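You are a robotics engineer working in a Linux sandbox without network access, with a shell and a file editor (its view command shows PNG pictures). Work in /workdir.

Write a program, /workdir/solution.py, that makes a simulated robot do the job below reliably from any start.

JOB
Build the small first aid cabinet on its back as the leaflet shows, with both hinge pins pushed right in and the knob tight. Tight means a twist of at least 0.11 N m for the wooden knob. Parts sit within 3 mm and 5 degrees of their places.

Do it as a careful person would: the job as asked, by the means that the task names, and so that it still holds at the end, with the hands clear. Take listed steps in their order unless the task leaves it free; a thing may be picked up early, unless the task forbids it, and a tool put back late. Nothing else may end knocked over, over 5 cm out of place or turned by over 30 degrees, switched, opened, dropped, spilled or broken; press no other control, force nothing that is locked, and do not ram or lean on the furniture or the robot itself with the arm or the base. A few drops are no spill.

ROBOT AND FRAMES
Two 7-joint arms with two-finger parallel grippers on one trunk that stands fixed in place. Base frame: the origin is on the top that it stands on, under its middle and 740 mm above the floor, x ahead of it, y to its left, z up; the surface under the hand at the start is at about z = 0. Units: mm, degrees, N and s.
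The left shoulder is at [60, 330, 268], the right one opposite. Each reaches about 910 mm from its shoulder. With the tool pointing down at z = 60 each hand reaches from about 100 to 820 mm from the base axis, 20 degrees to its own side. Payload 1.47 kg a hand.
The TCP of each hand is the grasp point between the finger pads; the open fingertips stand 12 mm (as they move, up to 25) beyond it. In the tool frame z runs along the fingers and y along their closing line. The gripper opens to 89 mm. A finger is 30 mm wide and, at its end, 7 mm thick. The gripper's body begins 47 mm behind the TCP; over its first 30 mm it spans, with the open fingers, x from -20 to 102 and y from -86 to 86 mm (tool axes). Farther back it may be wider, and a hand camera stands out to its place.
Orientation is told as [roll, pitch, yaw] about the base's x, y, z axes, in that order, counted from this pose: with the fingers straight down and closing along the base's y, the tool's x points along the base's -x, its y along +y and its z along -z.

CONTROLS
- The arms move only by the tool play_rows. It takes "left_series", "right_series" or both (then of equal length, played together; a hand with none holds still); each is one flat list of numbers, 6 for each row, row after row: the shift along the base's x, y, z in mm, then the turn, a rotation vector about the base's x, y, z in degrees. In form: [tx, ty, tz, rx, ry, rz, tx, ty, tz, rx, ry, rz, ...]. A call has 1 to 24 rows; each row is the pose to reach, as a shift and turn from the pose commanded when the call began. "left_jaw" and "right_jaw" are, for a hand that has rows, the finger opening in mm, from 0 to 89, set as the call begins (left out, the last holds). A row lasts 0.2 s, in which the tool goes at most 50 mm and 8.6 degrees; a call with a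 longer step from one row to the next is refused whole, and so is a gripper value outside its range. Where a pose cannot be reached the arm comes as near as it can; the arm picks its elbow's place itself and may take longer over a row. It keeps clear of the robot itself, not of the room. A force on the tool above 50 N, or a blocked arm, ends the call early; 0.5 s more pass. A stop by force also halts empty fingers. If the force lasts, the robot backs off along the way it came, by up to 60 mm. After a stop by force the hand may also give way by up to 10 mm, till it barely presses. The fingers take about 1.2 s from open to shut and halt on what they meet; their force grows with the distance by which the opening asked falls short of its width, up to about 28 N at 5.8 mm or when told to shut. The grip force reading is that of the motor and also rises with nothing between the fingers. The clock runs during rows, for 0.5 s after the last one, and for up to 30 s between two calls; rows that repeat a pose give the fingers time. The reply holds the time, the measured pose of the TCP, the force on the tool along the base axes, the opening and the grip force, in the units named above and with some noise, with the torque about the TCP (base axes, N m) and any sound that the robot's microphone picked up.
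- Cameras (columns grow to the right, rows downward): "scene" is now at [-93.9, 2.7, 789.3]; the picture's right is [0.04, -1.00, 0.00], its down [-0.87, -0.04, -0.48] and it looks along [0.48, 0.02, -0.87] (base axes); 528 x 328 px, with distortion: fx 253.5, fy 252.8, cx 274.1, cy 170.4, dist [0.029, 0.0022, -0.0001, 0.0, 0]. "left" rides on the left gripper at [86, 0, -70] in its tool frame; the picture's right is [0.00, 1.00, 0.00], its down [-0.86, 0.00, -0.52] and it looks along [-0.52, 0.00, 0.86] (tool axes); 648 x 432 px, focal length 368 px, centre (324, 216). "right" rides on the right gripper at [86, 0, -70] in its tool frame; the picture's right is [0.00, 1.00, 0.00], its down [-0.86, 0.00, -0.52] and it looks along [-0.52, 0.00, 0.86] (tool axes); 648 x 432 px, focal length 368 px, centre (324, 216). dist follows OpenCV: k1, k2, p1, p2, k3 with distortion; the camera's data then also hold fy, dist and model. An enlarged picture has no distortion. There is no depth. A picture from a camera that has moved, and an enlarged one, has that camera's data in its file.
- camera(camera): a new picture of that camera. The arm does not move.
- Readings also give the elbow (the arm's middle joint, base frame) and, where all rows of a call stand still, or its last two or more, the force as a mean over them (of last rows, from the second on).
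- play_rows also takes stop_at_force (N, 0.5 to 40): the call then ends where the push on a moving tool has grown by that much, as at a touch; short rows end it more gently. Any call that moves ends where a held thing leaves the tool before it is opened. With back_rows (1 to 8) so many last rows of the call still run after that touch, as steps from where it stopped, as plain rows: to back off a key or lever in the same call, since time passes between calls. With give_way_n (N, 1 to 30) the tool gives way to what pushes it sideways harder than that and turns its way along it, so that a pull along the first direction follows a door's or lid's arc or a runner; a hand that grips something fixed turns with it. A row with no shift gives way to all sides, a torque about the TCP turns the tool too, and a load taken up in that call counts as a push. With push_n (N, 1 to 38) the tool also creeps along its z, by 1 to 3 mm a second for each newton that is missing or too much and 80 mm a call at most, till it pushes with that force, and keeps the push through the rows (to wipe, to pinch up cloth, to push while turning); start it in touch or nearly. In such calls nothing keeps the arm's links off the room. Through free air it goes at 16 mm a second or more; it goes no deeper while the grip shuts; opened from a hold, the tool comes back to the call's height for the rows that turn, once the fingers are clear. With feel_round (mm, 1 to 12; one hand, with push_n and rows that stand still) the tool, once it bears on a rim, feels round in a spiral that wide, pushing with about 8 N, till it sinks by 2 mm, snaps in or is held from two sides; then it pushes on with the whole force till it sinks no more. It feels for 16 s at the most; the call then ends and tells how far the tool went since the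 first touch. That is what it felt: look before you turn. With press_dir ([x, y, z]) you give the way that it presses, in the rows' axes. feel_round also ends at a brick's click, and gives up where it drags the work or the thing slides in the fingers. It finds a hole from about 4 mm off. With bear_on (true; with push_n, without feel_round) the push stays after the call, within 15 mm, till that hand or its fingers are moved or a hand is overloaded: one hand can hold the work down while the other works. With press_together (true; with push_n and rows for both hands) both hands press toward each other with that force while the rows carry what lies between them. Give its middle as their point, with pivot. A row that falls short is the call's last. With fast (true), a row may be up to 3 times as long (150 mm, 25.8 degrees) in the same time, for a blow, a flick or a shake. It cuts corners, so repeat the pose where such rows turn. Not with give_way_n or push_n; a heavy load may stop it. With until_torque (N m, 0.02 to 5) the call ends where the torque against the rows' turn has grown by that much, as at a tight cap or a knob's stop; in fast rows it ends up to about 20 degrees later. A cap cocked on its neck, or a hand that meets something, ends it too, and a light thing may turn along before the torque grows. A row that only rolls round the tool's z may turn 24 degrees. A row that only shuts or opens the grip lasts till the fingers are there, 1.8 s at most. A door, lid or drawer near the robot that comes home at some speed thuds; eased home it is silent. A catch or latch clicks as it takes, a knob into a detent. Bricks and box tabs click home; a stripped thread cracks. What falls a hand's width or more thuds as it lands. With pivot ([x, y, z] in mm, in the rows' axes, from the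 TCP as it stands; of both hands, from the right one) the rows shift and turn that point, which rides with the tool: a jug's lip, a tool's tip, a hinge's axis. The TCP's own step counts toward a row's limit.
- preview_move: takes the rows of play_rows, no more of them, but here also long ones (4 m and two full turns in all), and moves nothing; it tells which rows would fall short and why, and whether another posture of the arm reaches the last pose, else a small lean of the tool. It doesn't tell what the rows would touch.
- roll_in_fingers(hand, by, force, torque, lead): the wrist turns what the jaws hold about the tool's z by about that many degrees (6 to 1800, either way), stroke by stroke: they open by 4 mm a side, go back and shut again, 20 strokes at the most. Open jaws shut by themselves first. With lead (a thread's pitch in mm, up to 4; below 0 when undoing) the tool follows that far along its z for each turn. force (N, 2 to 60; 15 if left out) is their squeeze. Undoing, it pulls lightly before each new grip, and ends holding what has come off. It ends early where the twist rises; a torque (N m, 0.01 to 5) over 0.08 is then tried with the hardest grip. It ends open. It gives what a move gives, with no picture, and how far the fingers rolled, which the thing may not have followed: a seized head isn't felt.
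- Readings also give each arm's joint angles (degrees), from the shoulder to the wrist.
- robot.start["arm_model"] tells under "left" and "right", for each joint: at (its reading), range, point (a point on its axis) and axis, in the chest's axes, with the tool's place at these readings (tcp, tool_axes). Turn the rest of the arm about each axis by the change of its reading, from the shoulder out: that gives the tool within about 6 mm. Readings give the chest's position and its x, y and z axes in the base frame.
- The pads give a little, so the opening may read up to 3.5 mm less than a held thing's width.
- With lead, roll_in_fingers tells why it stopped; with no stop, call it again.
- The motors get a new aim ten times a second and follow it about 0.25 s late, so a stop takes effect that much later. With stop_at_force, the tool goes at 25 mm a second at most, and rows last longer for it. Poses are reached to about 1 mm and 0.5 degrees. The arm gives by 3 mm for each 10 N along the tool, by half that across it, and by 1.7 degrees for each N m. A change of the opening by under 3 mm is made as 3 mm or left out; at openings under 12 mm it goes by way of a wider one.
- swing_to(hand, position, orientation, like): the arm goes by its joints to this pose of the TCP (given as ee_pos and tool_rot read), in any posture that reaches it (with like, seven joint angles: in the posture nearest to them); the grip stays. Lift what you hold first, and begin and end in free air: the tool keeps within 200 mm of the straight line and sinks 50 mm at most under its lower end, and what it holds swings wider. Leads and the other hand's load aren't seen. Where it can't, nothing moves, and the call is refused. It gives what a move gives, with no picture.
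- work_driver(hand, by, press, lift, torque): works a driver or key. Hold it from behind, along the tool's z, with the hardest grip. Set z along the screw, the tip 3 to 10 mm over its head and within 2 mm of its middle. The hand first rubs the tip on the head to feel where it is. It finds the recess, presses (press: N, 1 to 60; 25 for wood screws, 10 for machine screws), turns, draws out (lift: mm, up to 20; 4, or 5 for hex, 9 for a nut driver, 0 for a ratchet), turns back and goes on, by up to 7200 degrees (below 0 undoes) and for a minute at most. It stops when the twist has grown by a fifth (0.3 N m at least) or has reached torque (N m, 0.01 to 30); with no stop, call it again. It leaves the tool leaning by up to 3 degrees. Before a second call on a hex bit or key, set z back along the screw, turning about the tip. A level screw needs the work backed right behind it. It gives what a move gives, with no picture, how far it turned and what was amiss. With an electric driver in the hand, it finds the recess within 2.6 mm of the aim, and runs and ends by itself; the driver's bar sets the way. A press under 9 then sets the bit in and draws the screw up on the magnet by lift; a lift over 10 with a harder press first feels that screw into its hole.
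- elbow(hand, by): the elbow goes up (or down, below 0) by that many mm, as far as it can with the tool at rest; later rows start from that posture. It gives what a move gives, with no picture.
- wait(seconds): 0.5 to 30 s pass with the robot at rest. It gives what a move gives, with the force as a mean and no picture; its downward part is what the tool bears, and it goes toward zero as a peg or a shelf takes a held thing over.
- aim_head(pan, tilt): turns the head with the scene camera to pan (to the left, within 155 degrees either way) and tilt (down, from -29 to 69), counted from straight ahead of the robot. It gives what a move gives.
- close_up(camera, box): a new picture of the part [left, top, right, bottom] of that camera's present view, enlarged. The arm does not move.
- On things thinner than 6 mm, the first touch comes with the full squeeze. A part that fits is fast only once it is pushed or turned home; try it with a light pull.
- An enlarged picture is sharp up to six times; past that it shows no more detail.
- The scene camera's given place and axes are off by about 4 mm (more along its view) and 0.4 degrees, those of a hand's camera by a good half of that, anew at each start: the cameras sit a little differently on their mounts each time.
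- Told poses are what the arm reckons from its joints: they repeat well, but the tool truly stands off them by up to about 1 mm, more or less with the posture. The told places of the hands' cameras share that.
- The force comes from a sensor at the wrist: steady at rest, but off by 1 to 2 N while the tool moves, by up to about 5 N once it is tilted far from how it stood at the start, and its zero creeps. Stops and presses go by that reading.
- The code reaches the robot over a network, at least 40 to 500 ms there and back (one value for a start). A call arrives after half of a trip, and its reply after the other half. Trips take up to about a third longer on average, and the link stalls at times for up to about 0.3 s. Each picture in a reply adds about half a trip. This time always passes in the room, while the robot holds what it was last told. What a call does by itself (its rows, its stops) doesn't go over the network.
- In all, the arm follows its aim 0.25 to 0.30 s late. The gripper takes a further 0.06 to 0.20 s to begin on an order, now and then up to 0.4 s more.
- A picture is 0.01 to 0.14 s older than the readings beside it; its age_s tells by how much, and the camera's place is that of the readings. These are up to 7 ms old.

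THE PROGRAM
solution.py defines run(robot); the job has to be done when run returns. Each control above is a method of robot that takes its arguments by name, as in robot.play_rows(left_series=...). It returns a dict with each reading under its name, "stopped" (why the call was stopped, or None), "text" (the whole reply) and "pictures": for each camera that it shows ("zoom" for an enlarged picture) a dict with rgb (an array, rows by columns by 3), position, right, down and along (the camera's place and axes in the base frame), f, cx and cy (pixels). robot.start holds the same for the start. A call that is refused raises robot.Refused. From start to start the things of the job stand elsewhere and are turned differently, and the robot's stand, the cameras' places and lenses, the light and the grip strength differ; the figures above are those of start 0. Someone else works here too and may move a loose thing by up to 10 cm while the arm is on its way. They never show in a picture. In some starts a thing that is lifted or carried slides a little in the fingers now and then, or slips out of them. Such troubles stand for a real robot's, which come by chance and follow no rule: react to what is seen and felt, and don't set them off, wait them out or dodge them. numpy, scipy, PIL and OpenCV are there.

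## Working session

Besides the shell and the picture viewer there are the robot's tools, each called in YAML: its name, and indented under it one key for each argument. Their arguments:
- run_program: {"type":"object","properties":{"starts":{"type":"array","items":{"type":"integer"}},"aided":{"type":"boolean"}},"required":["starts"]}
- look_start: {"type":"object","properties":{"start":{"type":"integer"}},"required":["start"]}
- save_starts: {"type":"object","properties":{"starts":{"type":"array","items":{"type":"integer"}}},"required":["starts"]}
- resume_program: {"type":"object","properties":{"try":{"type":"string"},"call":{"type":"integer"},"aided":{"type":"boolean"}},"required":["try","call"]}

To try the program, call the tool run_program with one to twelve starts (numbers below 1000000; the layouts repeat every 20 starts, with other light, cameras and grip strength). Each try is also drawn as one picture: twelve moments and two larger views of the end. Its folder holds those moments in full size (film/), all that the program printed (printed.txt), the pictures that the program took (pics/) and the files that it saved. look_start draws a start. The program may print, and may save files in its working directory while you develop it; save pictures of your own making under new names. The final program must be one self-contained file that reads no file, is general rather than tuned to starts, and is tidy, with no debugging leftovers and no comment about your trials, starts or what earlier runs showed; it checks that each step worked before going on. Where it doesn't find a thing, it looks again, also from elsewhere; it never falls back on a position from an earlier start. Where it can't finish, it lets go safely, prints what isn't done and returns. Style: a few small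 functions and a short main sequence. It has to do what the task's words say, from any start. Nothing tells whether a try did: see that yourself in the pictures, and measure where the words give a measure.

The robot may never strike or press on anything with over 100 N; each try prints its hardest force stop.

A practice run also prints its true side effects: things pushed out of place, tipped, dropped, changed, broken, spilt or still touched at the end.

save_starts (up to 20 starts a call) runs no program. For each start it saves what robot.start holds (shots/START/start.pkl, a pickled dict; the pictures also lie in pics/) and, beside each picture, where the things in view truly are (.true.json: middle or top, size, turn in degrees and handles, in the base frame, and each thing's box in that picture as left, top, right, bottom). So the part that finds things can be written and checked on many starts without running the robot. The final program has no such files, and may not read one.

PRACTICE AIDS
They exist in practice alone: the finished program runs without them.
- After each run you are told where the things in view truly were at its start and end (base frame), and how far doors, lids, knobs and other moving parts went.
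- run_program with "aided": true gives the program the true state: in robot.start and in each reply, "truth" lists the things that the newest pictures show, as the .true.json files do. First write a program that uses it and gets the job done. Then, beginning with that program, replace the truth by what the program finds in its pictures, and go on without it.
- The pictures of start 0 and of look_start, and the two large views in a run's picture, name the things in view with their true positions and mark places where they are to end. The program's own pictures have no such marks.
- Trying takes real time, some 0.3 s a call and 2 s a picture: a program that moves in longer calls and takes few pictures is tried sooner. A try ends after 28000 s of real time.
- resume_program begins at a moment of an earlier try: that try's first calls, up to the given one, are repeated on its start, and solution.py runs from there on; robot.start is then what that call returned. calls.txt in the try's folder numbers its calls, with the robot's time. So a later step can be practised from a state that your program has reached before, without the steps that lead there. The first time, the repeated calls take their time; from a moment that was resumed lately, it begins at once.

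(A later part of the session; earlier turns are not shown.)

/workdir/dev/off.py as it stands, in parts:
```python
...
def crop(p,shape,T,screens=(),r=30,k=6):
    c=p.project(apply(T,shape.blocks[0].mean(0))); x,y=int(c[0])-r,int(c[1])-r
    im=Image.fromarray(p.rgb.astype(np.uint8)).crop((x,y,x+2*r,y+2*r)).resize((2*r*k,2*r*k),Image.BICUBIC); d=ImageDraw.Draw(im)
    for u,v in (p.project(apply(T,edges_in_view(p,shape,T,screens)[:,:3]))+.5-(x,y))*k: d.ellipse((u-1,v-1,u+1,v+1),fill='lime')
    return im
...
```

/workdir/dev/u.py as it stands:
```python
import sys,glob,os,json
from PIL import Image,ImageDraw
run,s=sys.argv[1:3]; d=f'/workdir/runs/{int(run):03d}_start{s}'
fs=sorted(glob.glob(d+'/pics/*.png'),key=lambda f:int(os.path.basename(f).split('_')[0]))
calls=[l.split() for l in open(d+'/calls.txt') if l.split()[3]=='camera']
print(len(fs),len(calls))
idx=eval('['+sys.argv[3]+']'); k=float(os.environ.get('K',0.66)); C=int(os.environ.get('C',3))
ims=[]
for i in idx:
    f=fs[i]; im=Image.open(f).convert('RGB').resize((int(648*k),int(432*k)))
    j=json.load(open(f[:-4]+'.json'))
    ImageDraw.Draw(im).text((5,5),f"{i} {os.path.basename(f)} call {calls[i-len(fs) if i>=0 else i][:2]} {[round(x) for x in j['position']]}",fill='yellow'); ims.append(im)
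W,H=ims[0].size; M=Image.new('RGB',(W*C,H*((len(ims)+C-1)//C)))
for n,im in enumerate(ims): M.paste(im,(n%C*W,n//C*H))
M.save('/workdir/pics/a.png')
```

View /workdir/pics/b.png

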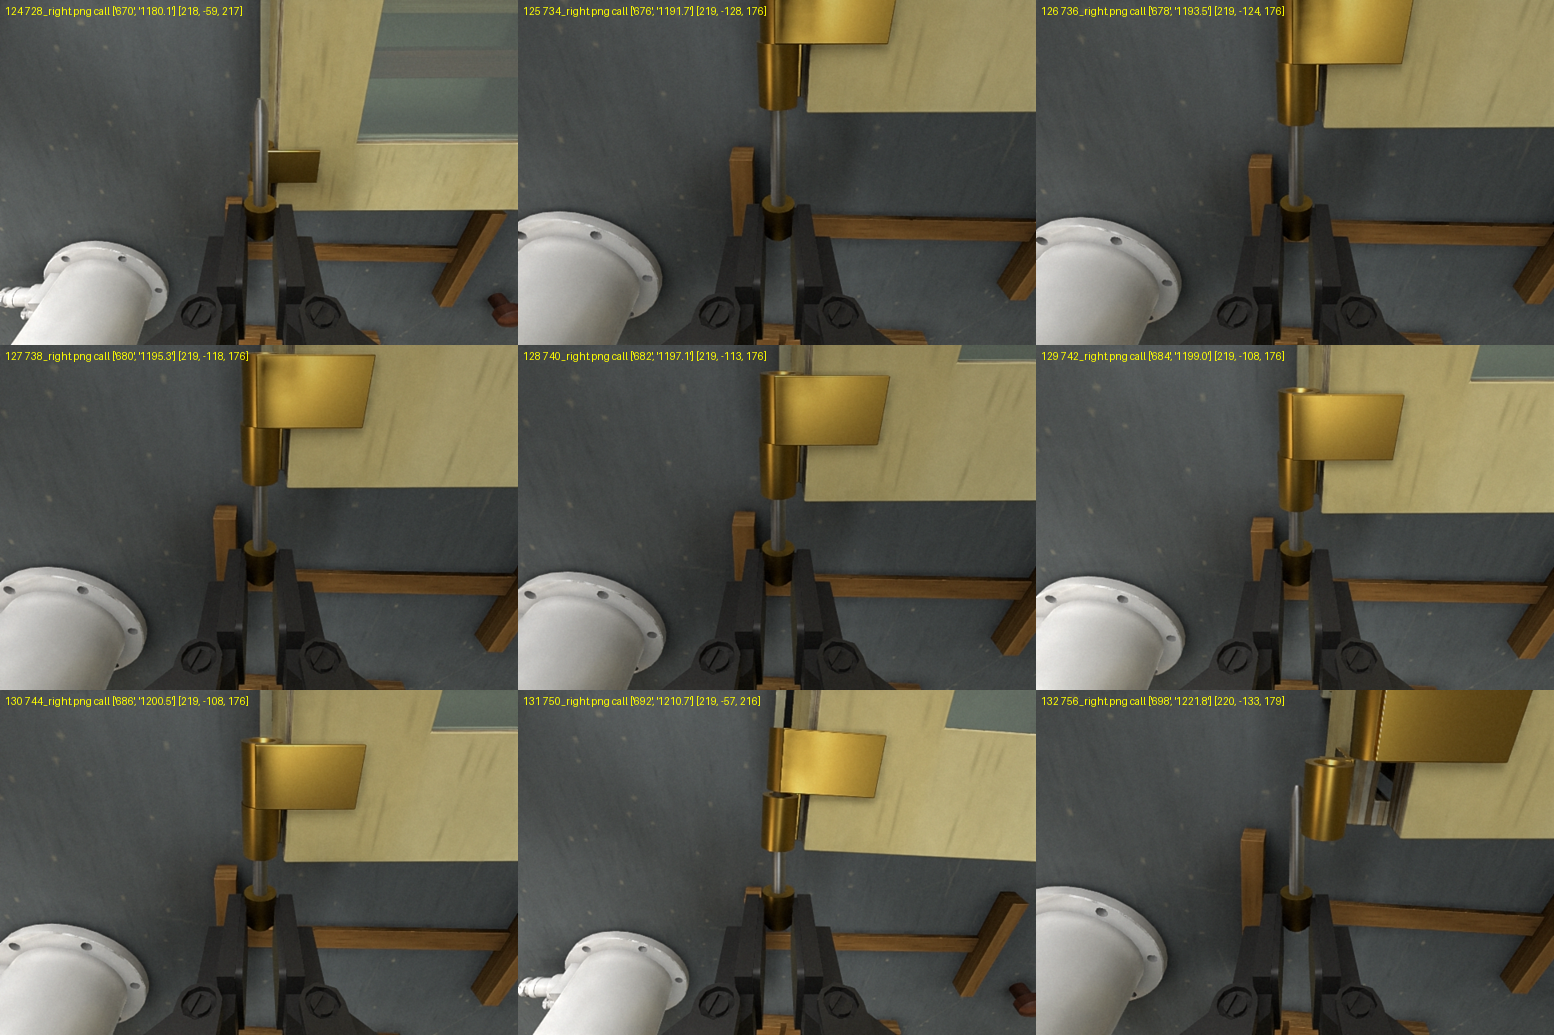

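View /workdir/pics/a.png

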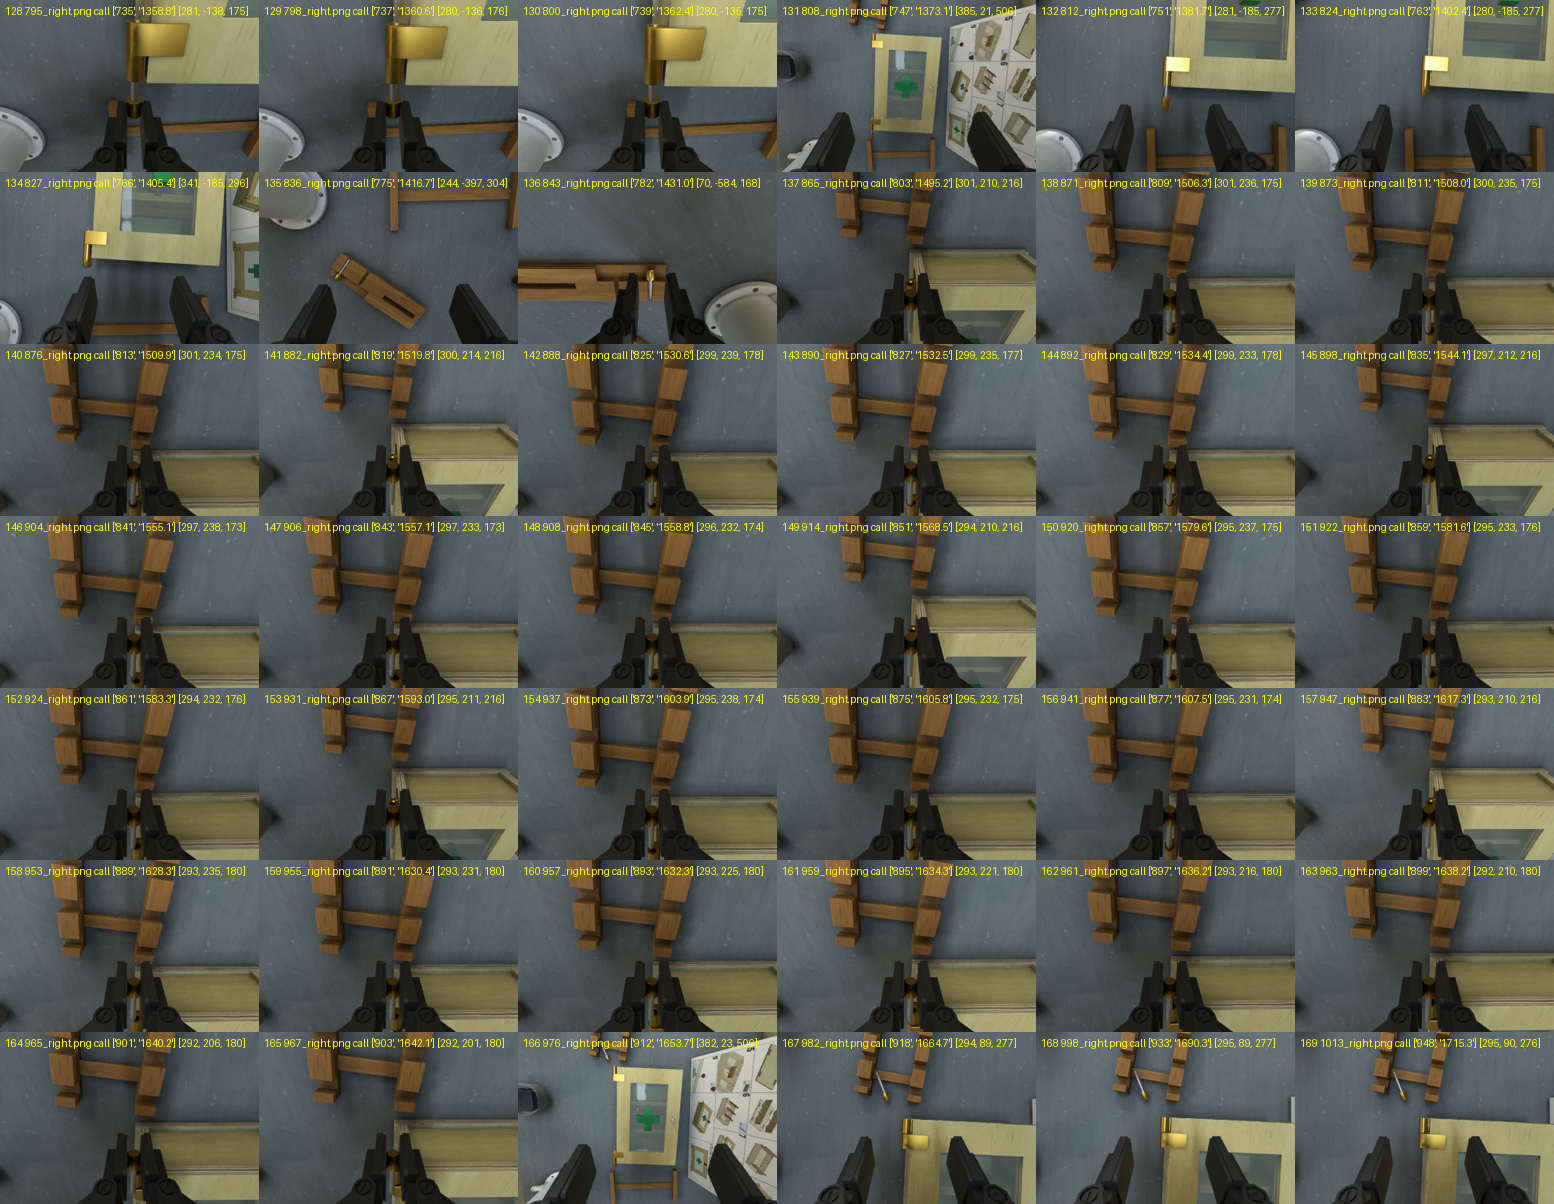

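```bash
cd /workdir/dev; python3 - <<'EOF'
import glob,os
from PIL import Image,ImageDraw
d='/workdir/runs/084_start337'
fs=sorted(glob.glob(d+'/pics/*.png'),key=lambda f:int(os.path.basename(f).split('_')[0]))
idx=[136,137,138,140,142,144,146,148,150,152,154,156,158,160,162,165]
M=Image.new('RGB',(4*390,4*330))
for n,i in enumerate(idx):
    im=Image.open(fs[i]).convert('RGB').crop((260 if i>136 else 270,250 if i>136 else 220,390 if i>136 else 400,432 if i>136 else 402)).resize((260,364),Image.LANCZOS)
    im=Image.open(fs[i]).convert('RGB').crop((224,262,424,432)).resize((390,330),Image.LANCZOS).point(lambda v:min(255,int(255*(v/255)**0.6)))
    ImageDraw.Draw(im).text((5,5),str(i),fill='yellow'); M.paste(im,(n%4*390,n//4*330))
M.save('/workdir/pics/b.png')
EOF
K=0.8 C=3 python3 u.py 84 337 "166,167,168,204,205,206"
```

```text
219 216
```

View /workdir/pics/b.png

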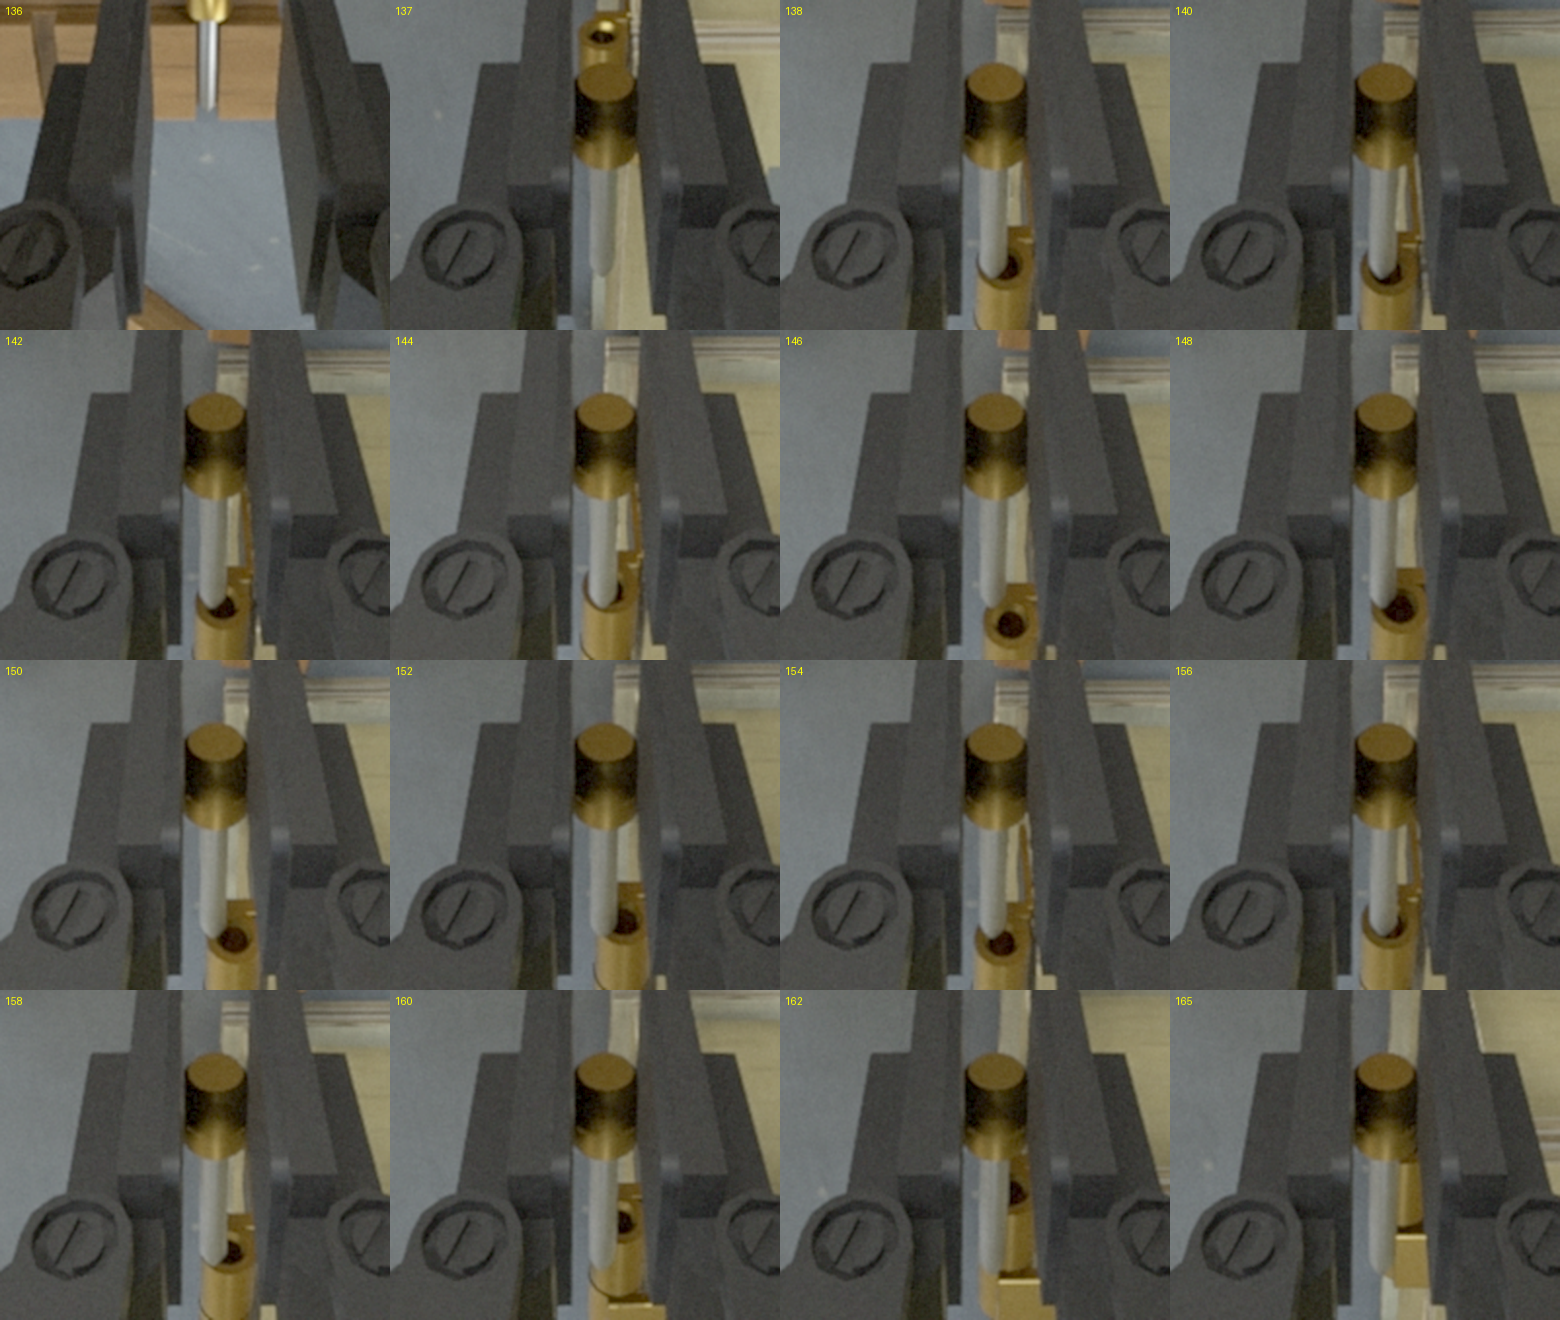

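View /workdir/pics/a.png

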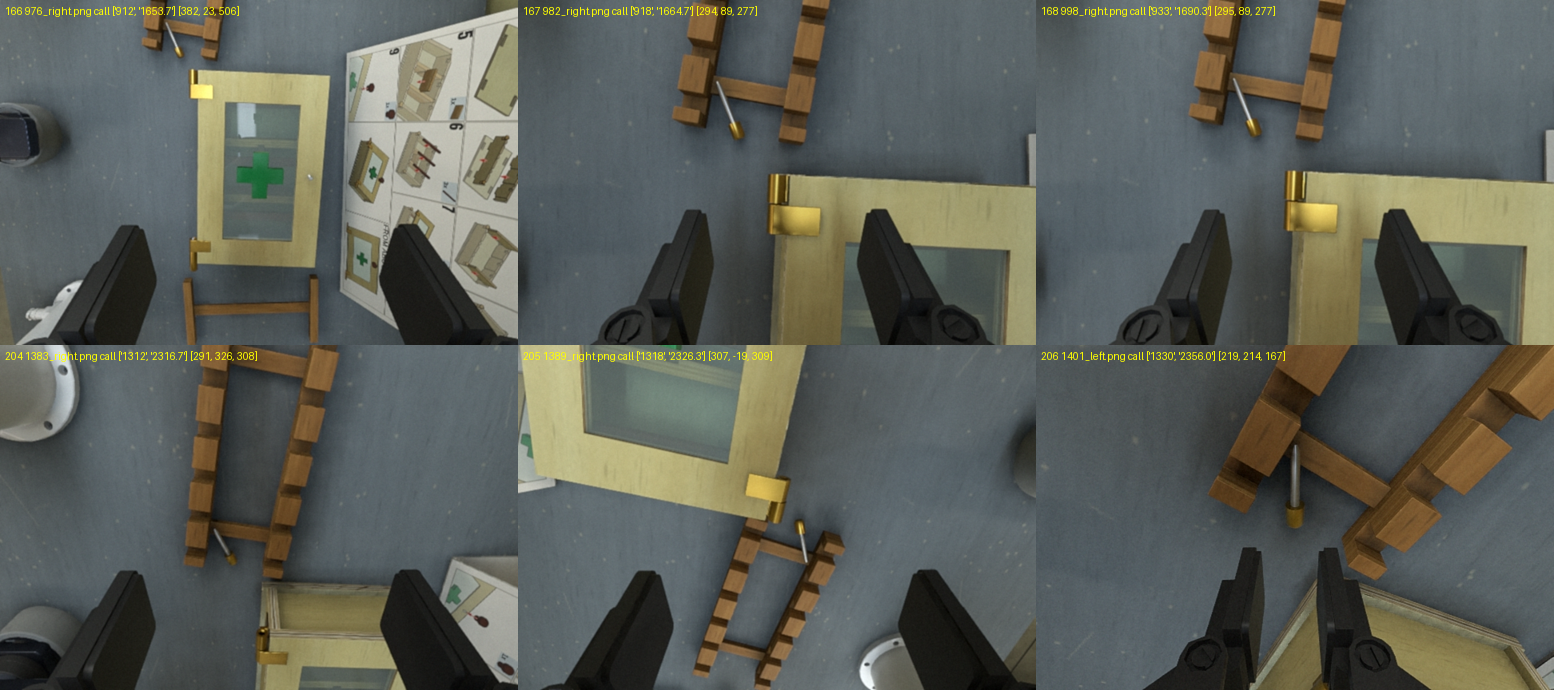

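```bash
cd /workdir/dev; cat res2.py; cat rv.py; cat x13.py; cat devtools.py | head -120
```

```text
# res2.py RUN START NBUILT -> state.py from an unaided run's pictures
import sys,glob,os,json,numpy as np
from PIL import Image
exec(''.join(open(f).read() for f in 'p0_head.py p1_shapes.py p2_vision.py p3_hands.py p4_job.py'.split()))
run_,s,built=map(int,sys.argv[1:4]); d=f'/workdir/runs/{run_:03d}_start{s}'
fs=sorted(glob.glob(d+'/pics/*.png'),key=lambda f:int(os.path.basename(f).split('_')[0]))
def load(f):
    j=json.load(open(f[:-4]+'.json')); j['rgb']=np.array(Image.open(f).convert('RGB')); return j
tool=np.diag([-1.,1,-1,1]); told=np.eye(4); told[:3,3]=86,0,-70
told[:3,:3]=np.c_[[0,1,0],[-np.cos(np.radians(31)),0,-np.sin(np.radians(31))],[-np.sin(np.radians(31)),0,np.cos(np.radians(31))]]
mounts={}
for name in ('right','left'):
    L=[load(f) for f in fs if name in f]
    M=tool@told
    def P(j,M=M):
        now=camera_pose(j)@inv(tool@told); h=44.4
        fingers=[block(34,18,47,-14,0,s*(h+8)) for s in (-1,1)]+[block(36,28,47,8,0,s*(h+13)) for s in (-1,1)]
        return Picture(j,now@M,[(now,np.array(fingers))]),now
    T=sightings(PANEL,12,P(L[1])[0],0.5)[0]
    if abs(wrap(yaw_of(T)+90))>90: T=T@pose(yaw=180)
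    pics=[P(j)[0] for j in L[2:8]]
    e,T=fit_mount(PANEL,T,pics); print(name,as_step(e).round(2),[round(likeness(PANEL,T,p),2) for p in pics])
    M=M@e; pic,now=P(L[8],M); across=np.arange(-14,14,0.05)
    red=pic.colours(pic.project(apply(now,[[(-15,y,-18) for y in across]])))[...,0]; light=red>1.5*np.percentile(red,10)+11
    dy=across[~light[0]][[0,-1]].mean(); print(dy); mounts[name]=(pose(y=-dy)@M).tolist()
open('state.py','w').write(f'''
def restored(robot):
    hs=[]; LF=Leaflet()
    for name in ('left','right'):
        h=Hand.__new__(Hand); h.robot,h.name,h.side=robot,name,1 if name=='left' else -1
        h.shoulder=np.array([60,330*h.side]); h.reading=robot.start; h.mount=np.array({mounts}[name]); h.part=h.held=h.way=None; h.leaflet=LF; hs.append(h)
    c=Cabinet(); c.pose=pose({T[0,3]},{T[1,3]},12,{yaw_of(T)}); c.parts+=[(s[2].shape,s[3]) for s in STEPS[:{built}]]
    return hs[0],hs[1],c
''')
from off import *
def loadr(run,start=None):
    r=glob.glob(f'{HERE}/../runs/{run:03d}_start{"*" if start is None else start}')[0]; D=pickle.load(open(r+'/dump.pkl','rb'))
    files=sorted((f for f in glob.glob(r+'/pics/*.png') if not os.path.basename(f).startswith('000_')),key=lambda f:int(os.path.basename(f).split('_')[0]))
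    files=files[len(files)-len(D['pics']):]
    class L:
        def __getitem__(s,i):
            d=dict(D['pics'][i]); d['rgb']=np.array(Image.open(files[i]).convert('RGB'))
            p=Picture(d,d['camera'],d['screens']); p.__dict__.update({k:d[k] for k in ('tool','hand','t','truth','held','part')}); p.n=i; return p
        def __len__(s): return len(files)
    return L(),D
def shape_of(D,f):
    return joined([(globals()[s],p) for s,p in D['parts'][:f['built']]]) if f['shape']=='joined' else globals()[f['shape']]
def show(run,start,ns,cols=3,k=1.5,out='a'):
    P,D=loadr(run,start); ims=[]
    for n in ns:
        p=P[n]; im=Image.fromarray(p.rgb.astype(np.uint8)).resize((int(648*k),int(432*k)),Image.BICUBIC)
        for f in D['fits']:
            if f['n']==n: im=overlay(p,shape_of(D,f),f['T'],f['screens'],k=k,im=im)
        ImageDraw.Draw(im).text((5,5),str(n),fill='yellow'); ims.append(im)
    mont(ims,cols,out)
if __name__=='__main__':
    ns=[int(x) for x in sys.argv[3].split(',')]
    show(int(sys.argv[1]),sys.argv[2],ns,2 if len(ns)<5 else 3,1.4 if len(ns)<5 else 1)

def _run(robot):
    left,right,cabinet=restored(robot); hands=(right,left); h=right
    persist(hands, lambda attempt: right.leaflet.locate(robot, 0))
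    T=hunt(h,cabinet,PIN_PART,(220,-150,0),0)
    take(h,cabinet,PIN_PART,T,grasp_at(PIN_PART,180))
    h.push((0,0,10),15)
    U=pose(200,-60,12,yaw_of(T)-8)
    h.shift_load(U,20)
    G=U@pose(roll=24)
    if (G@pose(z=50))[0,3]>200: G=U@pose(roll=-24)
    h.shift_load(G,20); h.push((62,0,-2),4); h.let_go()
    PIN_PART.last=pose(270,-60,80)
    persist(hands, lambda attempt: add(hands, cabinet, STEPS[12], 1, attempt), 5)
    right.park()

# ---- dev only
import pickle as _pk, functools as _ft, time as _time
np.set_printoptions(precision=2,suppress=True,linewidth=200)
PICS=[]; FITS=[]; _LOG=open('log.txt','w'); _T=[0]
def log(*a): print(f'{_T[0]:7.1f}',*a,file=_LOG); _LOG.flush()
def say(*a): log(*a); print(f'{_T[0]:.0f}',*a)
import warnings; warnings.simplefilter('ignore')
def xyy(T): return np.r_[T[:3,3],Rotation.from_matrix(T[:3,:3]).as_euler('xyz',degrees=True)]
def from_xyy(v): return pose(*v[:3],v[5],v[4],v[3])
def _name(shape): return next((k for k,v in globals().items() if v is shape),'joined')
_look=Hand.look
def _lk(self,*a,**k):
    rb=self.robot; got={}
    class R:
        def camera(s,**k): got.update(rb.camera(**k)); return got
    self.robot=R()
    try: p=_look(self,*a,**k)
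    finally: self.robot=rb
    t=got.get('truth'); t=t['things'] if isinstance(t,dict) else t
    PICS.append(dict(jpg=cv2.imencode('.png',p.rgb.astype(np.uint8))[1] if 0 else None,f=p.f,cx=p.centre[0]+.5,cy=p.centre[1]+.5,camera=p.camera.copy(),screens=p.screens,hand=self.name,tool=self.now(),t=self.reading['t'],truth=t,
        held=self.held if self.part else None,part=self.part and self.part.name))
    p.n=len(PICS)-1; log('PIC',p.n,self.name,xyy(self.now()))
    if self.part and t:
        H=self.now()@self.held; b=self.part.shape.blocks; lo,hi=b[:,0].min(0),b[:,1].max(0)
        c=[x for x in t if self.part.name.split()[-1] in x['name']]
        if c:
            x=min(c,key=lambda x:np.linalg.norm(x['centre']-H[:3,3]))
            log('  INHAND',self.part.name,p.n,apply(inv(H),x['centre']).round(1),'tilt',x['tilt'])
    return p
Hand.look=_lk
_fit=fit
def fit(shape,guess,pics,spread,screens=(),reach=4.0):
    T,like=_fit(shape,guess,pics,spread,screens,reach); pic=pics[-1]
    import sys; who=sys._getframe(1).f_code.co_name
    if who[0]!='<' and who not in ('pinpoint','glimpses'):
        log('  FIT',who,_name(shape),'pic',pic.n,'moved',as_step(inv(guess)@T),f'like {like:.2f}','->',xyy(T))
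        FITS.append(dict(who=who,shape=_name(shape),n=pic.n,guess=guess,T=T,like=like,spread=spread,screens=screens,reach=reach,built=len(_CAB[0].parts)))
    elif like>.55 and who not in ('pinpoint','glimpses'): log('     cand',_name(shape),pic.n,f'{like:.2f}',xyy(T).round(1))
    return T,like
_play=Hand.play
def _pl(self,poses,**o):
    jaw=None
    try: return _play(self,poses,**o)
    finally:
        _T[0]=self.reading['t']; _N[0]+=1
        extra=[l for l in self.reading['text'].split('\n') if l and not l.startswith(('left_','right_','chest','head ','t:','stopped','truth')) and 'joints allow' not in l]
        log(f"{self.name[0]} n={len(poses)}",'' if jaw is None else f'jaw={jaw}',o or '','goal',xyy(poses[-1]),'err',as_step(inv(poses[-1])@self.now()),'F',self.read('contact_force'),'M',self.read('ft_torque'),'w',self.read('grip_width'),'q7',self.read('joint angles')[6],(self.reading['stopped'] or '').replace('approached as far as the arm can','')[:170],*[e[:200] for e in extra])
Hand.play=_pl; _N=[0]; _CAB=[]
_ci=Cabinet.__init__
def _cin(self): _ci(self); _CAB.append(self)
Cabinet.__init__=_cin
def _tinit(self,*a): Exception.__init__(self,*a); (log if isinstance(self,Blocked) else say)('TROUBLE',*a)
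Trouble.__init__=_tinit
_reaches=Hand.reaches
def _rc(self,opening,goal,*f):
    r=_reaches(self,opening,goal,*f)
    if not r: log('  no reach',self.name,xyy(goal))
    return r
_room=Hand.room
def _rm(self,poses,opening):
    r=_room(self,poses,opening)
    if r<30: log('  ROOM',self.name,len(poses),round(r,1),xyy(min(poses,key=lambda T:_room(self,[T],opening))).round())
    return r
Hand.room=_rm
_ll=Leaflet.locate
def _lloc(self,robot,pan):
    _ll(self,robot,pan); log('LEAFLET',self.foot)
Leaflet.locate=_lloc
Hand.reaches=_rc
def _traced(f):
    @_ft.wraps(f)
    def g(*a,**k):
        log('>>',f.__name__,*[x.name for x in a if isinstance(x,(Part,Hand))]); return f(*a,**k)
    return g
for _n in 'find hunt calibrate take insert check rake stand_up'.split(): globals()[_n]=_traced(globals()[_n])
_pp=pinpoint
def pinpoint(shape,T,pics,screens):
    U,l=_pp(shape,T,pics,screens)
    if l>.5: log('     pinp',_name(shape),pics[-1].n,f'{l:.2f}',xyy(U).round(1))
    return U,l
_hunt=hunt
def hunt(hand,cabinet,part,spot,skip):
    T=_hunt(hand,cabinet,part,spot,skip)
    t=[(x['centre'],x['yaw'],x['tilt']) for x in (PICS[-1]['truth'] or []) if part.name.split()[-1] in x['name'] and T is not None and np.linalg.norm(x['centre']-T[:3,3])<60]
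    log('HUNTED',part.name,None if T is None else xyy(T).round(1),'truth',t)
    return T
_lik=likeness
def likeness(shape,T,pic,screens=(),pick=np.min):
    r=_lik(shape,T,pic,screens,pick)
    if pick is np.max and _name(shape)!='joined': log('  LIKE',_name(shape),pic.n,f'{r:.2f}')
    return r
_fm=fit_mount
def fit_mount(*a):
    e,T=_fm(*a); log('MOUNT',as_step(e),xyy(T)); return e,T
_offset=Hand.offset
def _of(hand,target):
    r=_offset(hand,target); import sys; log('  offset',hand.part and hand.part.name,r,sys._getframe(1).f_code.co_name); return r
Hand.offset=_of
_ds=Hand.light_across_fingers
def _dsp(hand,z):
    a,l=_ds(hand,z)
    if len(z)==1: r=a[~l[0]][[0,-1]]; log('TIPS',hand.name,r,r.mean().round(2))
    return a,l
Hand.light_across_fingers=_dsp
_ns=slide_of_board
def slide_of_board(hand):
    r=_ns(hand); log('SLID' if r>5 else '  slide',hand.part.name,round(r,1)); return r
_pr=probe
def probe(hand,mouth,*a):
    n=_N[0]; r=_pr(hand,mouth,*a); log('PROBE',hand.name,hand.part.name,r,_N[0]-n,_offset(hand,mouth)[[0,1,5]]); return r
_run=run
def run(robot):
    _roll=robot.roll_in_fingers
    class Proxy:
        def __getattr__(s,k): return getattr(robot,k)
        def preview_move(s,**k):
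            r=robot.preview_move(**k)
            if 'short' in r['text']: log('  PREVIEW',len(list(k.values())[0])//6,r['text'].replace('\n',' ')[:330])
            return r
```

```bash
cd /workdir/dev; cat p1_shapes.py; sed -n 1,400p p2_vision.py
```

```text
# ---------------------------------------------------------------- shapes of the parts

# Weights of red, green and blue under which a material is brighter than what is around it.
PALE, RED, SHADED_RED, GREEN = (0.5, 0.5, 0), (1.5, -1.5, 0), (0.7, -1, -1), (-0.5, 1, 0)
SHADED_PALE, BRASS, STEEL, SHINY = (2, 0, -2), (0, 1, -1.5), (-0.2, 0, 1), (1, 0, -0.4)


def edge(a, b, out, tint, gap=4.0):
    """Rows of [point, tangent, outward direction, tint] along a straight edge."""
    a, b = np.array(a, float), np.array(b, float)
    count = max(2, round(np.linalg.norm(b - a) / gap))
    points = a + (b - a) * ((np.arange(count) + 1) / (count + 1))[:, None]
    return np.c_[points, np.tile(np.r_[unit(b - a), out, tint], (count, 1))]


def outline(corners, z=0.0, tint=PALE, gap=4.0):
    """The rim of a level face, anticlockwise round the material."""
    corners = np.c_[corners, np.full(len(corners), z)]
    return np.vstack([edge(a, b, np.cross(unit(b - a), (0, 0, 1)), tint, gap)
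                      for a, b in zip(corners, np.roll(corners, -1, 0))])


def rectangle(length, width, x=0.0, y=0.0):
    return [(x + i * length / 2, y + j * width / 2) for i, j in ((-1, -1), (1, -1), (1, 1), (-1, 1))]


def block(length, width, top, foot, x=0.0, y=0.0):
    return [(x - length / 2, y - width / 2, foot), (x + length / 2, y + width / 2, top)]


class Shape:
    """What shows of a part (fixed edges, and contours that depend on the eye) and what it hides."""

    def __init__(self, edges, blocks, contours=()):
        self.edges = np.vstack([np.zeros((0, 12)), *edges])
        self.blocks, self.contours = np.array(blocks, float), contours

    def seen_from(self, eye):
        return np.vstack([self.edges, *(contour(eye) for contour in self.contours)])


def board(length, thick, height, cuts=(), cut_width=13, cut_depth=5, extra=()):
    """A board on edge, with grooves or notches at the given places in its +y face."""
    corners = rectangle(length, thick)
    for x in sorted(cuts, reverse=True):
        a, b, c, d = rectangle(cut_width, cut_depth, x, (thick - cut_depth) / 2)
        corners[-1:-1] = c, b, a, d
    return Shape([outline(corners, gap=3)], [block(length, thick, 0, -height), *extra])


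def turned(profile, tint, frame=np.eye(4)):
    """The contour, for any eye, of a round piece given by (radius, z) from foot to top."""
    profile = np.array(profile, float)
    normals = unit(np.diff(profile, axis=0))[:, ::-1] * (1, -1)
    angles = np.linspace(0, 2 * np.pi, 36, endpoint=False)
    radial = np.c_[np.cos(angles), np.sin(angles), 0 * angles]

    def contour(eye):
        eye = apply(inv(frame), eye)
        facing = [n[0] * (radial @ eye - r) + n[1] * (eye[2] - z) > 0 for (r, z), n in zip(profile, normals)]
        rows = []
        for i, (r, z) in enumerate(profile[1:-1]):
            n = normals[i] + normals[i + 1]
            rim = np.c_[r * radial + (0, 0, z), np.cross((0, 0, 1), radial), n[0] * radial + (0, 0, n[1]), [tint] * 36]
            rows.append(rim[facing[i] != facing[i + 1]])
        for (r, z), (r2, z2), n in zip(profile, profile[1:], normals):
            cosine = (r * n[0] - n[1] * (eye[2] - z)) / (n[0] * np.hypot(*eye[:2]) + 1e-9)
            for turn in (-1, 1) if abs(cosine) < 1 else ():
                out = pose(yaw=np.degrees(np.arctan2(eye[1], eye[0]) + turn * np.arccos(cosine)))[:3, 0]
                rows.append(edge(r * out + (0, 0, z), r2 * out + (0, 0, z2), out, tint, gap=1.5))
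        return carried(frame, np.vstack(rows))
    return contour


def bar(length, width, height):
    """The contour, for any eye above it, of a red square bar with shaded ends."""
    rim = outline(rectangle(length, width), tint=RED, gap=3)
    rim[rim[:, 6] != 0, 9:] = SHADED_RED

    def contour(eye):
        rows = rim.copy()
        rows[np.sum((eye - rim[:, :3]) * rim[:, 6:9], 1) > 0, 2] -= height
        return rows
    return contour


def carried(T, rows):
    return np.c_[apply(T, rows[:, :3]), rows[:, 3:6] @ T[:3, :3].T, rows[:, 6:9] @ T[:3, :3].T, rows[:, 9:]]


END_X, SHELF_X, RAIL_X, SIDE_Y = (-126, 126), (-42, 42), (-100, -16, 68), 83
GROOVES = END_X + SHELF_X
MORTISES = [rectangle(41, 13, x, y)[::-1] for x in (-85, 85) for y in (-SIDE_Y, SIDE_Y)]

PANEL = Shape([outline(c) for c in [rectangle(280, 190), *MORTISES]], [block(280, 190, 0, -12)])
PANEL_CORNER = Shape([edge((-100, -95, 0), (100, -95, 0), (0, -1, 0), PALE),
                      edge((140, -80, -12), (140, 95, -12), (1, 0, 0), SHADED_PALE)], PANEL.blocks)
HINGE_SIDE = board(280, 12, 66, GROOVES + RAIL_X, extra=[block(18, 14, 12, -18, x, -13) for x in (-131, 131)])
PLAIN_SIDE = board(280, 12, 66, GROOVES + tuple(-x for x in RAIL_X))
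END_BOARD = board(163, 12, 66)
SHELF = board(163, 12, 58, [0], 10, 4)
DIVIDER = board(79, 9, 50)
RAIL = Shape([], [block(163, 12, 0, -12)], [bar(163, 12, 12)])
CROSS = [apply(pose(yaw=yaw), (x, y, 0))[:2] for yaw in (0, 90, 180, 270) for x, y in ((33, -11), (33, 11), (11, 11))]
DOOR = Shape([outline(rectangle(280, 178)), outline(rectangle(200, 104)[::-1]), outline(CROSS, 12, GREEN),
              *(edge((x + 9 * s, -90, 2), (x + 9 * s, -97, 2), (s, 0, 0), SHINY, 1)
                for x in (-112.5, 112.5) for s in (-1, 1))],
             [*(block(280, 37, 0, -12, 0, y) for y in (-70.5, 70.5)), *(block(40, 178, 0, -12, x) for x in (-120, 120)),
              block(66, 22, 12, 0), block(22, 66, 12, 0),
              *(block(18, 36, 2, -12, x, -85) for x in (-112.5, 112.5))])
BORE = Shape([outline([4.2 * pose(yaw=-yaw)[:2, 0] for yaw in range(0, 360, 20)])], [block(12, 12, 0, -16)])
UPENDED = pose(z=-30, pitch=180)
KNOB = Shape([], [block(21, 21, -4, -14), block(12, 12, -14, -30)],
             [turned([(0, -14), (15, -14), (15, -4), (0, 0)], RED), turned([(0, -30), (9, -30), (9, -14)], RED),
              lambda eye: carried(UPENDED, BORE.edges if unit(eye)[2] < -0.5 else BORE.edges[:0])])
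PIN = Shape([], [block(14, 8, 4, -6, 7.5)],
            [turned([(0, 0), (5, 0), (6, 1), (6, 14), (5, 15), (0, 15)], BRASS, pose(pitch=90)),
             turned([(0, -39), (1, -39), (2, -35), (2, 0)], STEEL, pose(pitch=90))])
SHEET = carried(pose(pitch=-60), outline(rectangle(308, 420, 154), gap=20))


def joined(parts):
    """One shape from (shape, pose) pairs that stand square to each other."""
    edges, blocks = [], []
    for shape, T in parts:
        edges.append(carried(T, shape.edges))
        blocks.extend(np.sort(apply(T, shape.blocks), axis=1))
    return Shape(edges, blocks)


# ---------------------------------------------------------------- seeing

class Picture:
    """A picture with its camera's pose, and the (pose, blocks) of the fingers in front of it."""

    def __init__(self, data, camera, screens=()):
        self.rgb = data["rgb"].astype(np.float32)
        self.f, self.centre = data["f"], np.array([data["cx"], data["cy"]]) - 0.5
        self.camera, self.screens = camera, list(screens)

    def project(self, points):
        p = apply(inv(self.camera), points)
        return self.centre + self.f * p[..., :2] / np.maximum(p[..., 2:], 1)

    def colours(self, uv):
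        return cv2.remap(self.rgb, uv.astype(np.float32), None, cv2.INTER_LINEAR, borderMode=cv2.BORDER_REPLICATE)

    def shows(self, points, screens=()):
        """Which of the points are in the picture and behind none of the blocks."""
        uv = self.project(points)
        clear = np.all((uv > 3) & (uv < np.array(self.rgb.shape[1::-1]) - 4), axis=1)
        for T, blocks in [*self.screens, *screens]:
            eye = apply(inv(T), self.camera[:3, 3])
            rays = apply(inv(T), points) - eye + 1e-9
            ends = (blocks - eye)[:, :, None] / rays
            enter, leave = ends.min(1).max(2), ends.max(1).min(2)
            clear &= ~np.any((enter < leave) & (leave > 0) & (enter < 1 - 1.5 / np.linalg.norm(rays, axis=1)), axis=0)
        return clear


def camera_pose(data):
    T = pose(*data["position"])
    T[:3, :3] = Rotation.from_matrix(np.c_[data["right"], data["down"], data["along"]]).as_matrix()
    return T


def edges_in_view(pic, shape, T, screens):
    rows = shape.seen_from(apply(inv(T), pic.camera[:3, 3]))
    return rows[pic.shows(apply(T, rows[:, :3]), [(T, shape.blocks), *screens])]


def likeness(shape, T, pic, screens=(), pick=np.min):
    """The share of the lengthwise or of the crosswise edges, as picked, that show where the pose has them."""
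    rows = edges_in_view(pic, shape, T, screens)
    if not len(rows):
        return 0.0
    across = rows[:, None, :3] + np.array([-2.1, -1.4, -0.7, 0.7, 1.4, 2.1])[:, None] * rows[:, None, 6:9]
    colours = pic.colours(pic.project(apply(T, across)))
    values = np.einsum("nsc,nc->ns", colours, rows[:, 9:])
    step = (values[:, :3].mean(1) - values[:, 3:].mean(1)) / (colours[:, :3].mean((1, 2)) + 40)
    facing = rows[:, 6:8] ** 2
    return pick(np.clip(step / 0.15, 0, 1) @ facing / (facing.sum(0) + 0.5))


def match_edges(pic, shape, T, reach, screens):
    """For the shape's edge points in view: the point, the outward normal in the picture,
    the pixels by which the edge truly lies farther out, and its contrast."""
    rows = edges_in_view(pic, shape, T, screens)
    if not len(rows):
        return np.zeros((0, 3)), np.zeros((0, 2)), np.zeros(0), np.zeros(0)
    points = apply(T, rows[:, :3])
    uv = pic.project(points)
    along, out = (pic.project(apply(T, rows[:, :3] + rows[:, k:k + 3])) - uv for k in (3, 6))
    normal = unit(along)[:, ::-1] * (1, -1)
    normal *= np.where(np.sum(normal * out, 1) < 0, -1, 1)[:, None]
    width = np.clip(reach * pic.f / np.linalg.norm(points - pic.camera[:3, 3], axis=1), 2, 30)
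    steps = np.arange(-width.max() - 4, width.max() + 4, 0.5)
    lines = uv[:, None] + steps[:, None] * normal[:, None]
    colours = sum(pic.colours(lines + k * along[:, None]) for k in (-0.8, -0.4, 0, 0.4, 0.8)) / 5
    drop, light_drop = (-cv2.GaussianBlur(np.gradient(np.einsum("nsc,nc->ns", c, rows[:, 9:]), axis=1), (0, 1), 1.2)
                        for c in (7 * colours, colours ** 2.4))
    peak = (drop[:, 1:-1] >= drop[:, :-2]) & (drop[:, 1:-1] > drop[:, 2:]) & (abs(steps[1:-1]) < width[:, None] + 0.5)
    merit = np.where(peak, drop[:, 1:-1], 0) * np.exp(-0.5 * (steps[1:-1] / width[:, None]) ** 2)
    i, k = np.arange(len(rows)), merit.argmax(1) + 1
    contrast = np.where(merit.max(1) > 0, drop[i, k], 0)
    # A blurred edge is centred where the light, not the pixel value, falls fastest.
    k = np.clip(k, 3, len(steps) - 4)
    k += np.argmax([light_drop[i, k + j] for j in range(-2, 3)], axis=0) - 2
    before, top, after = (light_drop[i, k + j] for j in (-1, 0, 1))
    offset = steps[k] + 0.25 * np.clip((after - before) / np.maximum(2 * top - before - after, 1e-6), -1, 1)
    return points, normal, offset, contrast


def edge_slopes(pic, points, normal, frame):
    """How each edge point moves along its normal when the frame that carries it is nudged."""
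    p = apply(inv(pic.camera), points)
    grad = np.c_[normal, -np.sum(normal * p[:, :2], 1) / p[:, 2]] * pic.f / p[:, 2:]
    grad = grad @ pic.camera[:3, :3].T @ frame[:3, :3]
    return np.c_[grad, np.radians(np.cross(apply(inv(frame), points), grad))]


def edge_weights(offset, contrast, slack):
    return np.clip((contrast - 5) / 25, 0, 1) / (1 + (offset / slack) ** 2) ** 2


def fit(shape, guess, pics, spread, screens=(), reach=4.0):
    """The pose near the guess that suits the pictures best, and its likeness in the worst of them.
    spread is how far the guess may be off along and about its own axes."""
    T, bleed = guess, 0.0
    prior = np.diag(1 / np.r_[spread, 0.1] ** 2)
    for now in np.geomspace(reach, 0.5, 9):
        H, g = prior.copy(), -prior @ np.r_[as_step(inv(guess) @ T), bleed]
        for pic in pics:
            points, normal, offset, contrast = match_edges(pic, shape, T, now, screens)
            scale = pic.f / np.linalg.norm(points - pic.camera[:3, 3], axis=1)
            J = np.c_[edge_slopes(pic, points, normal, T), np.ones(len(points))]
            w = edge_weights(offset - bleed, contrast, np.maximum(0.8 * now * scale, 0.8))
            H += J.T @ (J * w[:, None])
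            g += J.T @ (w * (offset - bleed))
        step = np.linalg.solve(H, g)
        T, bleed = T @ nudge(step[:6]), bleed + step[6]
    return T, min(likeness(shape, T, pic, screens) for pic in pics)


def search(shape, height, pic, count=8, cell=2.0, span=300):
    """Level poses at a given height where a picture shows outlines like the shape's."""
    eye, along = pic.camera[:3, 3], pic.camera[:3, 2]
    middle = eye + along * (height - eye[2]) / along[2]
    steps = np.arange(-span, span, cell)
    grid = middle + np.stack([*np.meshgrid(steps, steps), np.zeros((len(steps),) * 2)], -1)
    colours = pic.colours(pic.project(grid))
    shown = pic.shows(grid.reshape(-1, 3)).reshape(grid.shape[:2])
    rows = shape.seen_from(np.array([0, 0, 400.0]))
    rows = rows[abs(rows[:, 2]) < 5]
    facing = unit(rows[:, 6:8]) ** 2
    weights = facing @ facing.sum(0) ** -0.7
    answers = {}
    for tint in set(map(tuple, rows[:, 9:])):
        slope = np.stack([cv2.Scharr(colours @ np.float32(tint), -1, *d) / 16 for d in ((1, 0), (0, 1))], -1)
        size = np.linalg.norm(slope, axis=-1)
        for k in range(24):
            answer = np.clip(-unit(slope) @ pose(yaw=15 * k)[:2, 0], 0, 1) ** 6 * size / (size + 20) * shown
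            answers[tint, k] = np.pad(cv2.blur(answer.astype(np.float32), (2, 2)), 100)
    best, best_yaw = np.zeros((2, *shown.shape), np.float32)
    for yaw in np.arange(0, 360, np.clip(np.degrees(1.5 * cell / abs(rows[:, 0]).max()), 1.5, 15)):
        total = np.zeros_like(best)
        for row, weight in zip(carried(pose(yaw=yaw), rows), weights):
            j, i = np.round(row[:2] / cell).astype(int) + 100
            answer = answers[tuple(row[9:]), round(np.degrees(np.arctan2(row[7], row[6])) / 15) % 24]
            cv2.scaleAdd(answer[i:i + len(steps), j:j + len(steps)], weight, total, total)
        best_yaw[total > best] = yaw
        best = np.maximum(best, total)
    peaks = np.argwhere(best == cv2.dilate(best, np.ones((13, 13))))
    return [pose(*grid[i, j], best_yaw[i, j]) for i, j in sorted(peaks, key=lambda p: -best[p[0], p[1]])[:count]]


def fit_mount(shape, guess, pics):
    """The error in the camera's pose that makes its pictures of one level shape agree, and that shape's pose."""
    T, error, told = guess, np.eye(4), [pic.camera for pic in pics]
    prior = np.diag(1 / np.array([20, 20, 0.5, 0.1, 0.1, 5, 3, 3, 3, 0.3, 0.3, 0.3]) ** 2)
    for reach in np.geomspace(8, 1, 10):
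        H, g = prior.copy(), -prior @ np.r_[as_step(inv(guess) @ T), as_step(error)]
        for pic in pics:
            points, normal, offset, contrast = match_edges(pic, shape, T, reach, [])
            J = np.c_[edge_slopes(pic, points, normal, T), -edge_slopes(pic, points, normal, pic.camera)]
            w = 0.1 * edge_weights(offset, contrast, reach)
            H += J.T @ (J * w[:, None])
            g += J.T @ (w * offset)
        step = np.linalg.solve(H, g)
        T, error = T @ nudge(step[:6]), error @ nudge(step[6:])
        for pic, camera in zip(pics, told):
            pic.camera = camera @ error
    return error, T


class Leaflet:
    """The leaflet's stand and the wall behind it, which the hands keep away from."""

    def __init__(self):
        self.foot = None  # the middle of the sheet's lower edge

    def locate(self, robot, pan):
        robot.aim_head(pan=pan, tilt=55)
        data = robot.camera(camera="scene")["pictures"]["scene"]
        pic, spots = Picture(data, camera_pose(data)), np.mgrid[300:800:4, -300:300:4, 0:1].reshape(3, -1).T
        inside, outside = (pic.colours(pic.project(spots[:, None] + SHEET[:, :3] + k * SHEET[:, 6:9])).min(-1)
                           for k in (-4, 7))
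        merit = np.mean((inside - outside) / (inside + outside + 40), axis=1)
        if merit.max() < 0.15:
            raise Trouble("the leaflet is not to be seen")
        self.foot = spots[merit.argmax()]

    def before(self, T):
        """A pose, drawn back towards the robot if that is needed to leave a hand room."""
        return pose(min(self.foot[0] - 55 - T[0, 3], 0)) @ T

    def clearance(self, points):
        """About how far the nearest of the points is from the stand or the wall."""
        if self.foot is None:
            return np.inf
        x, y, z = (points - self.foot).T
        return min(np.max([z / 2 - 0.87 * x, abs(y) - 210, z - 265], axis=0).min(), 210 - x.max())
```

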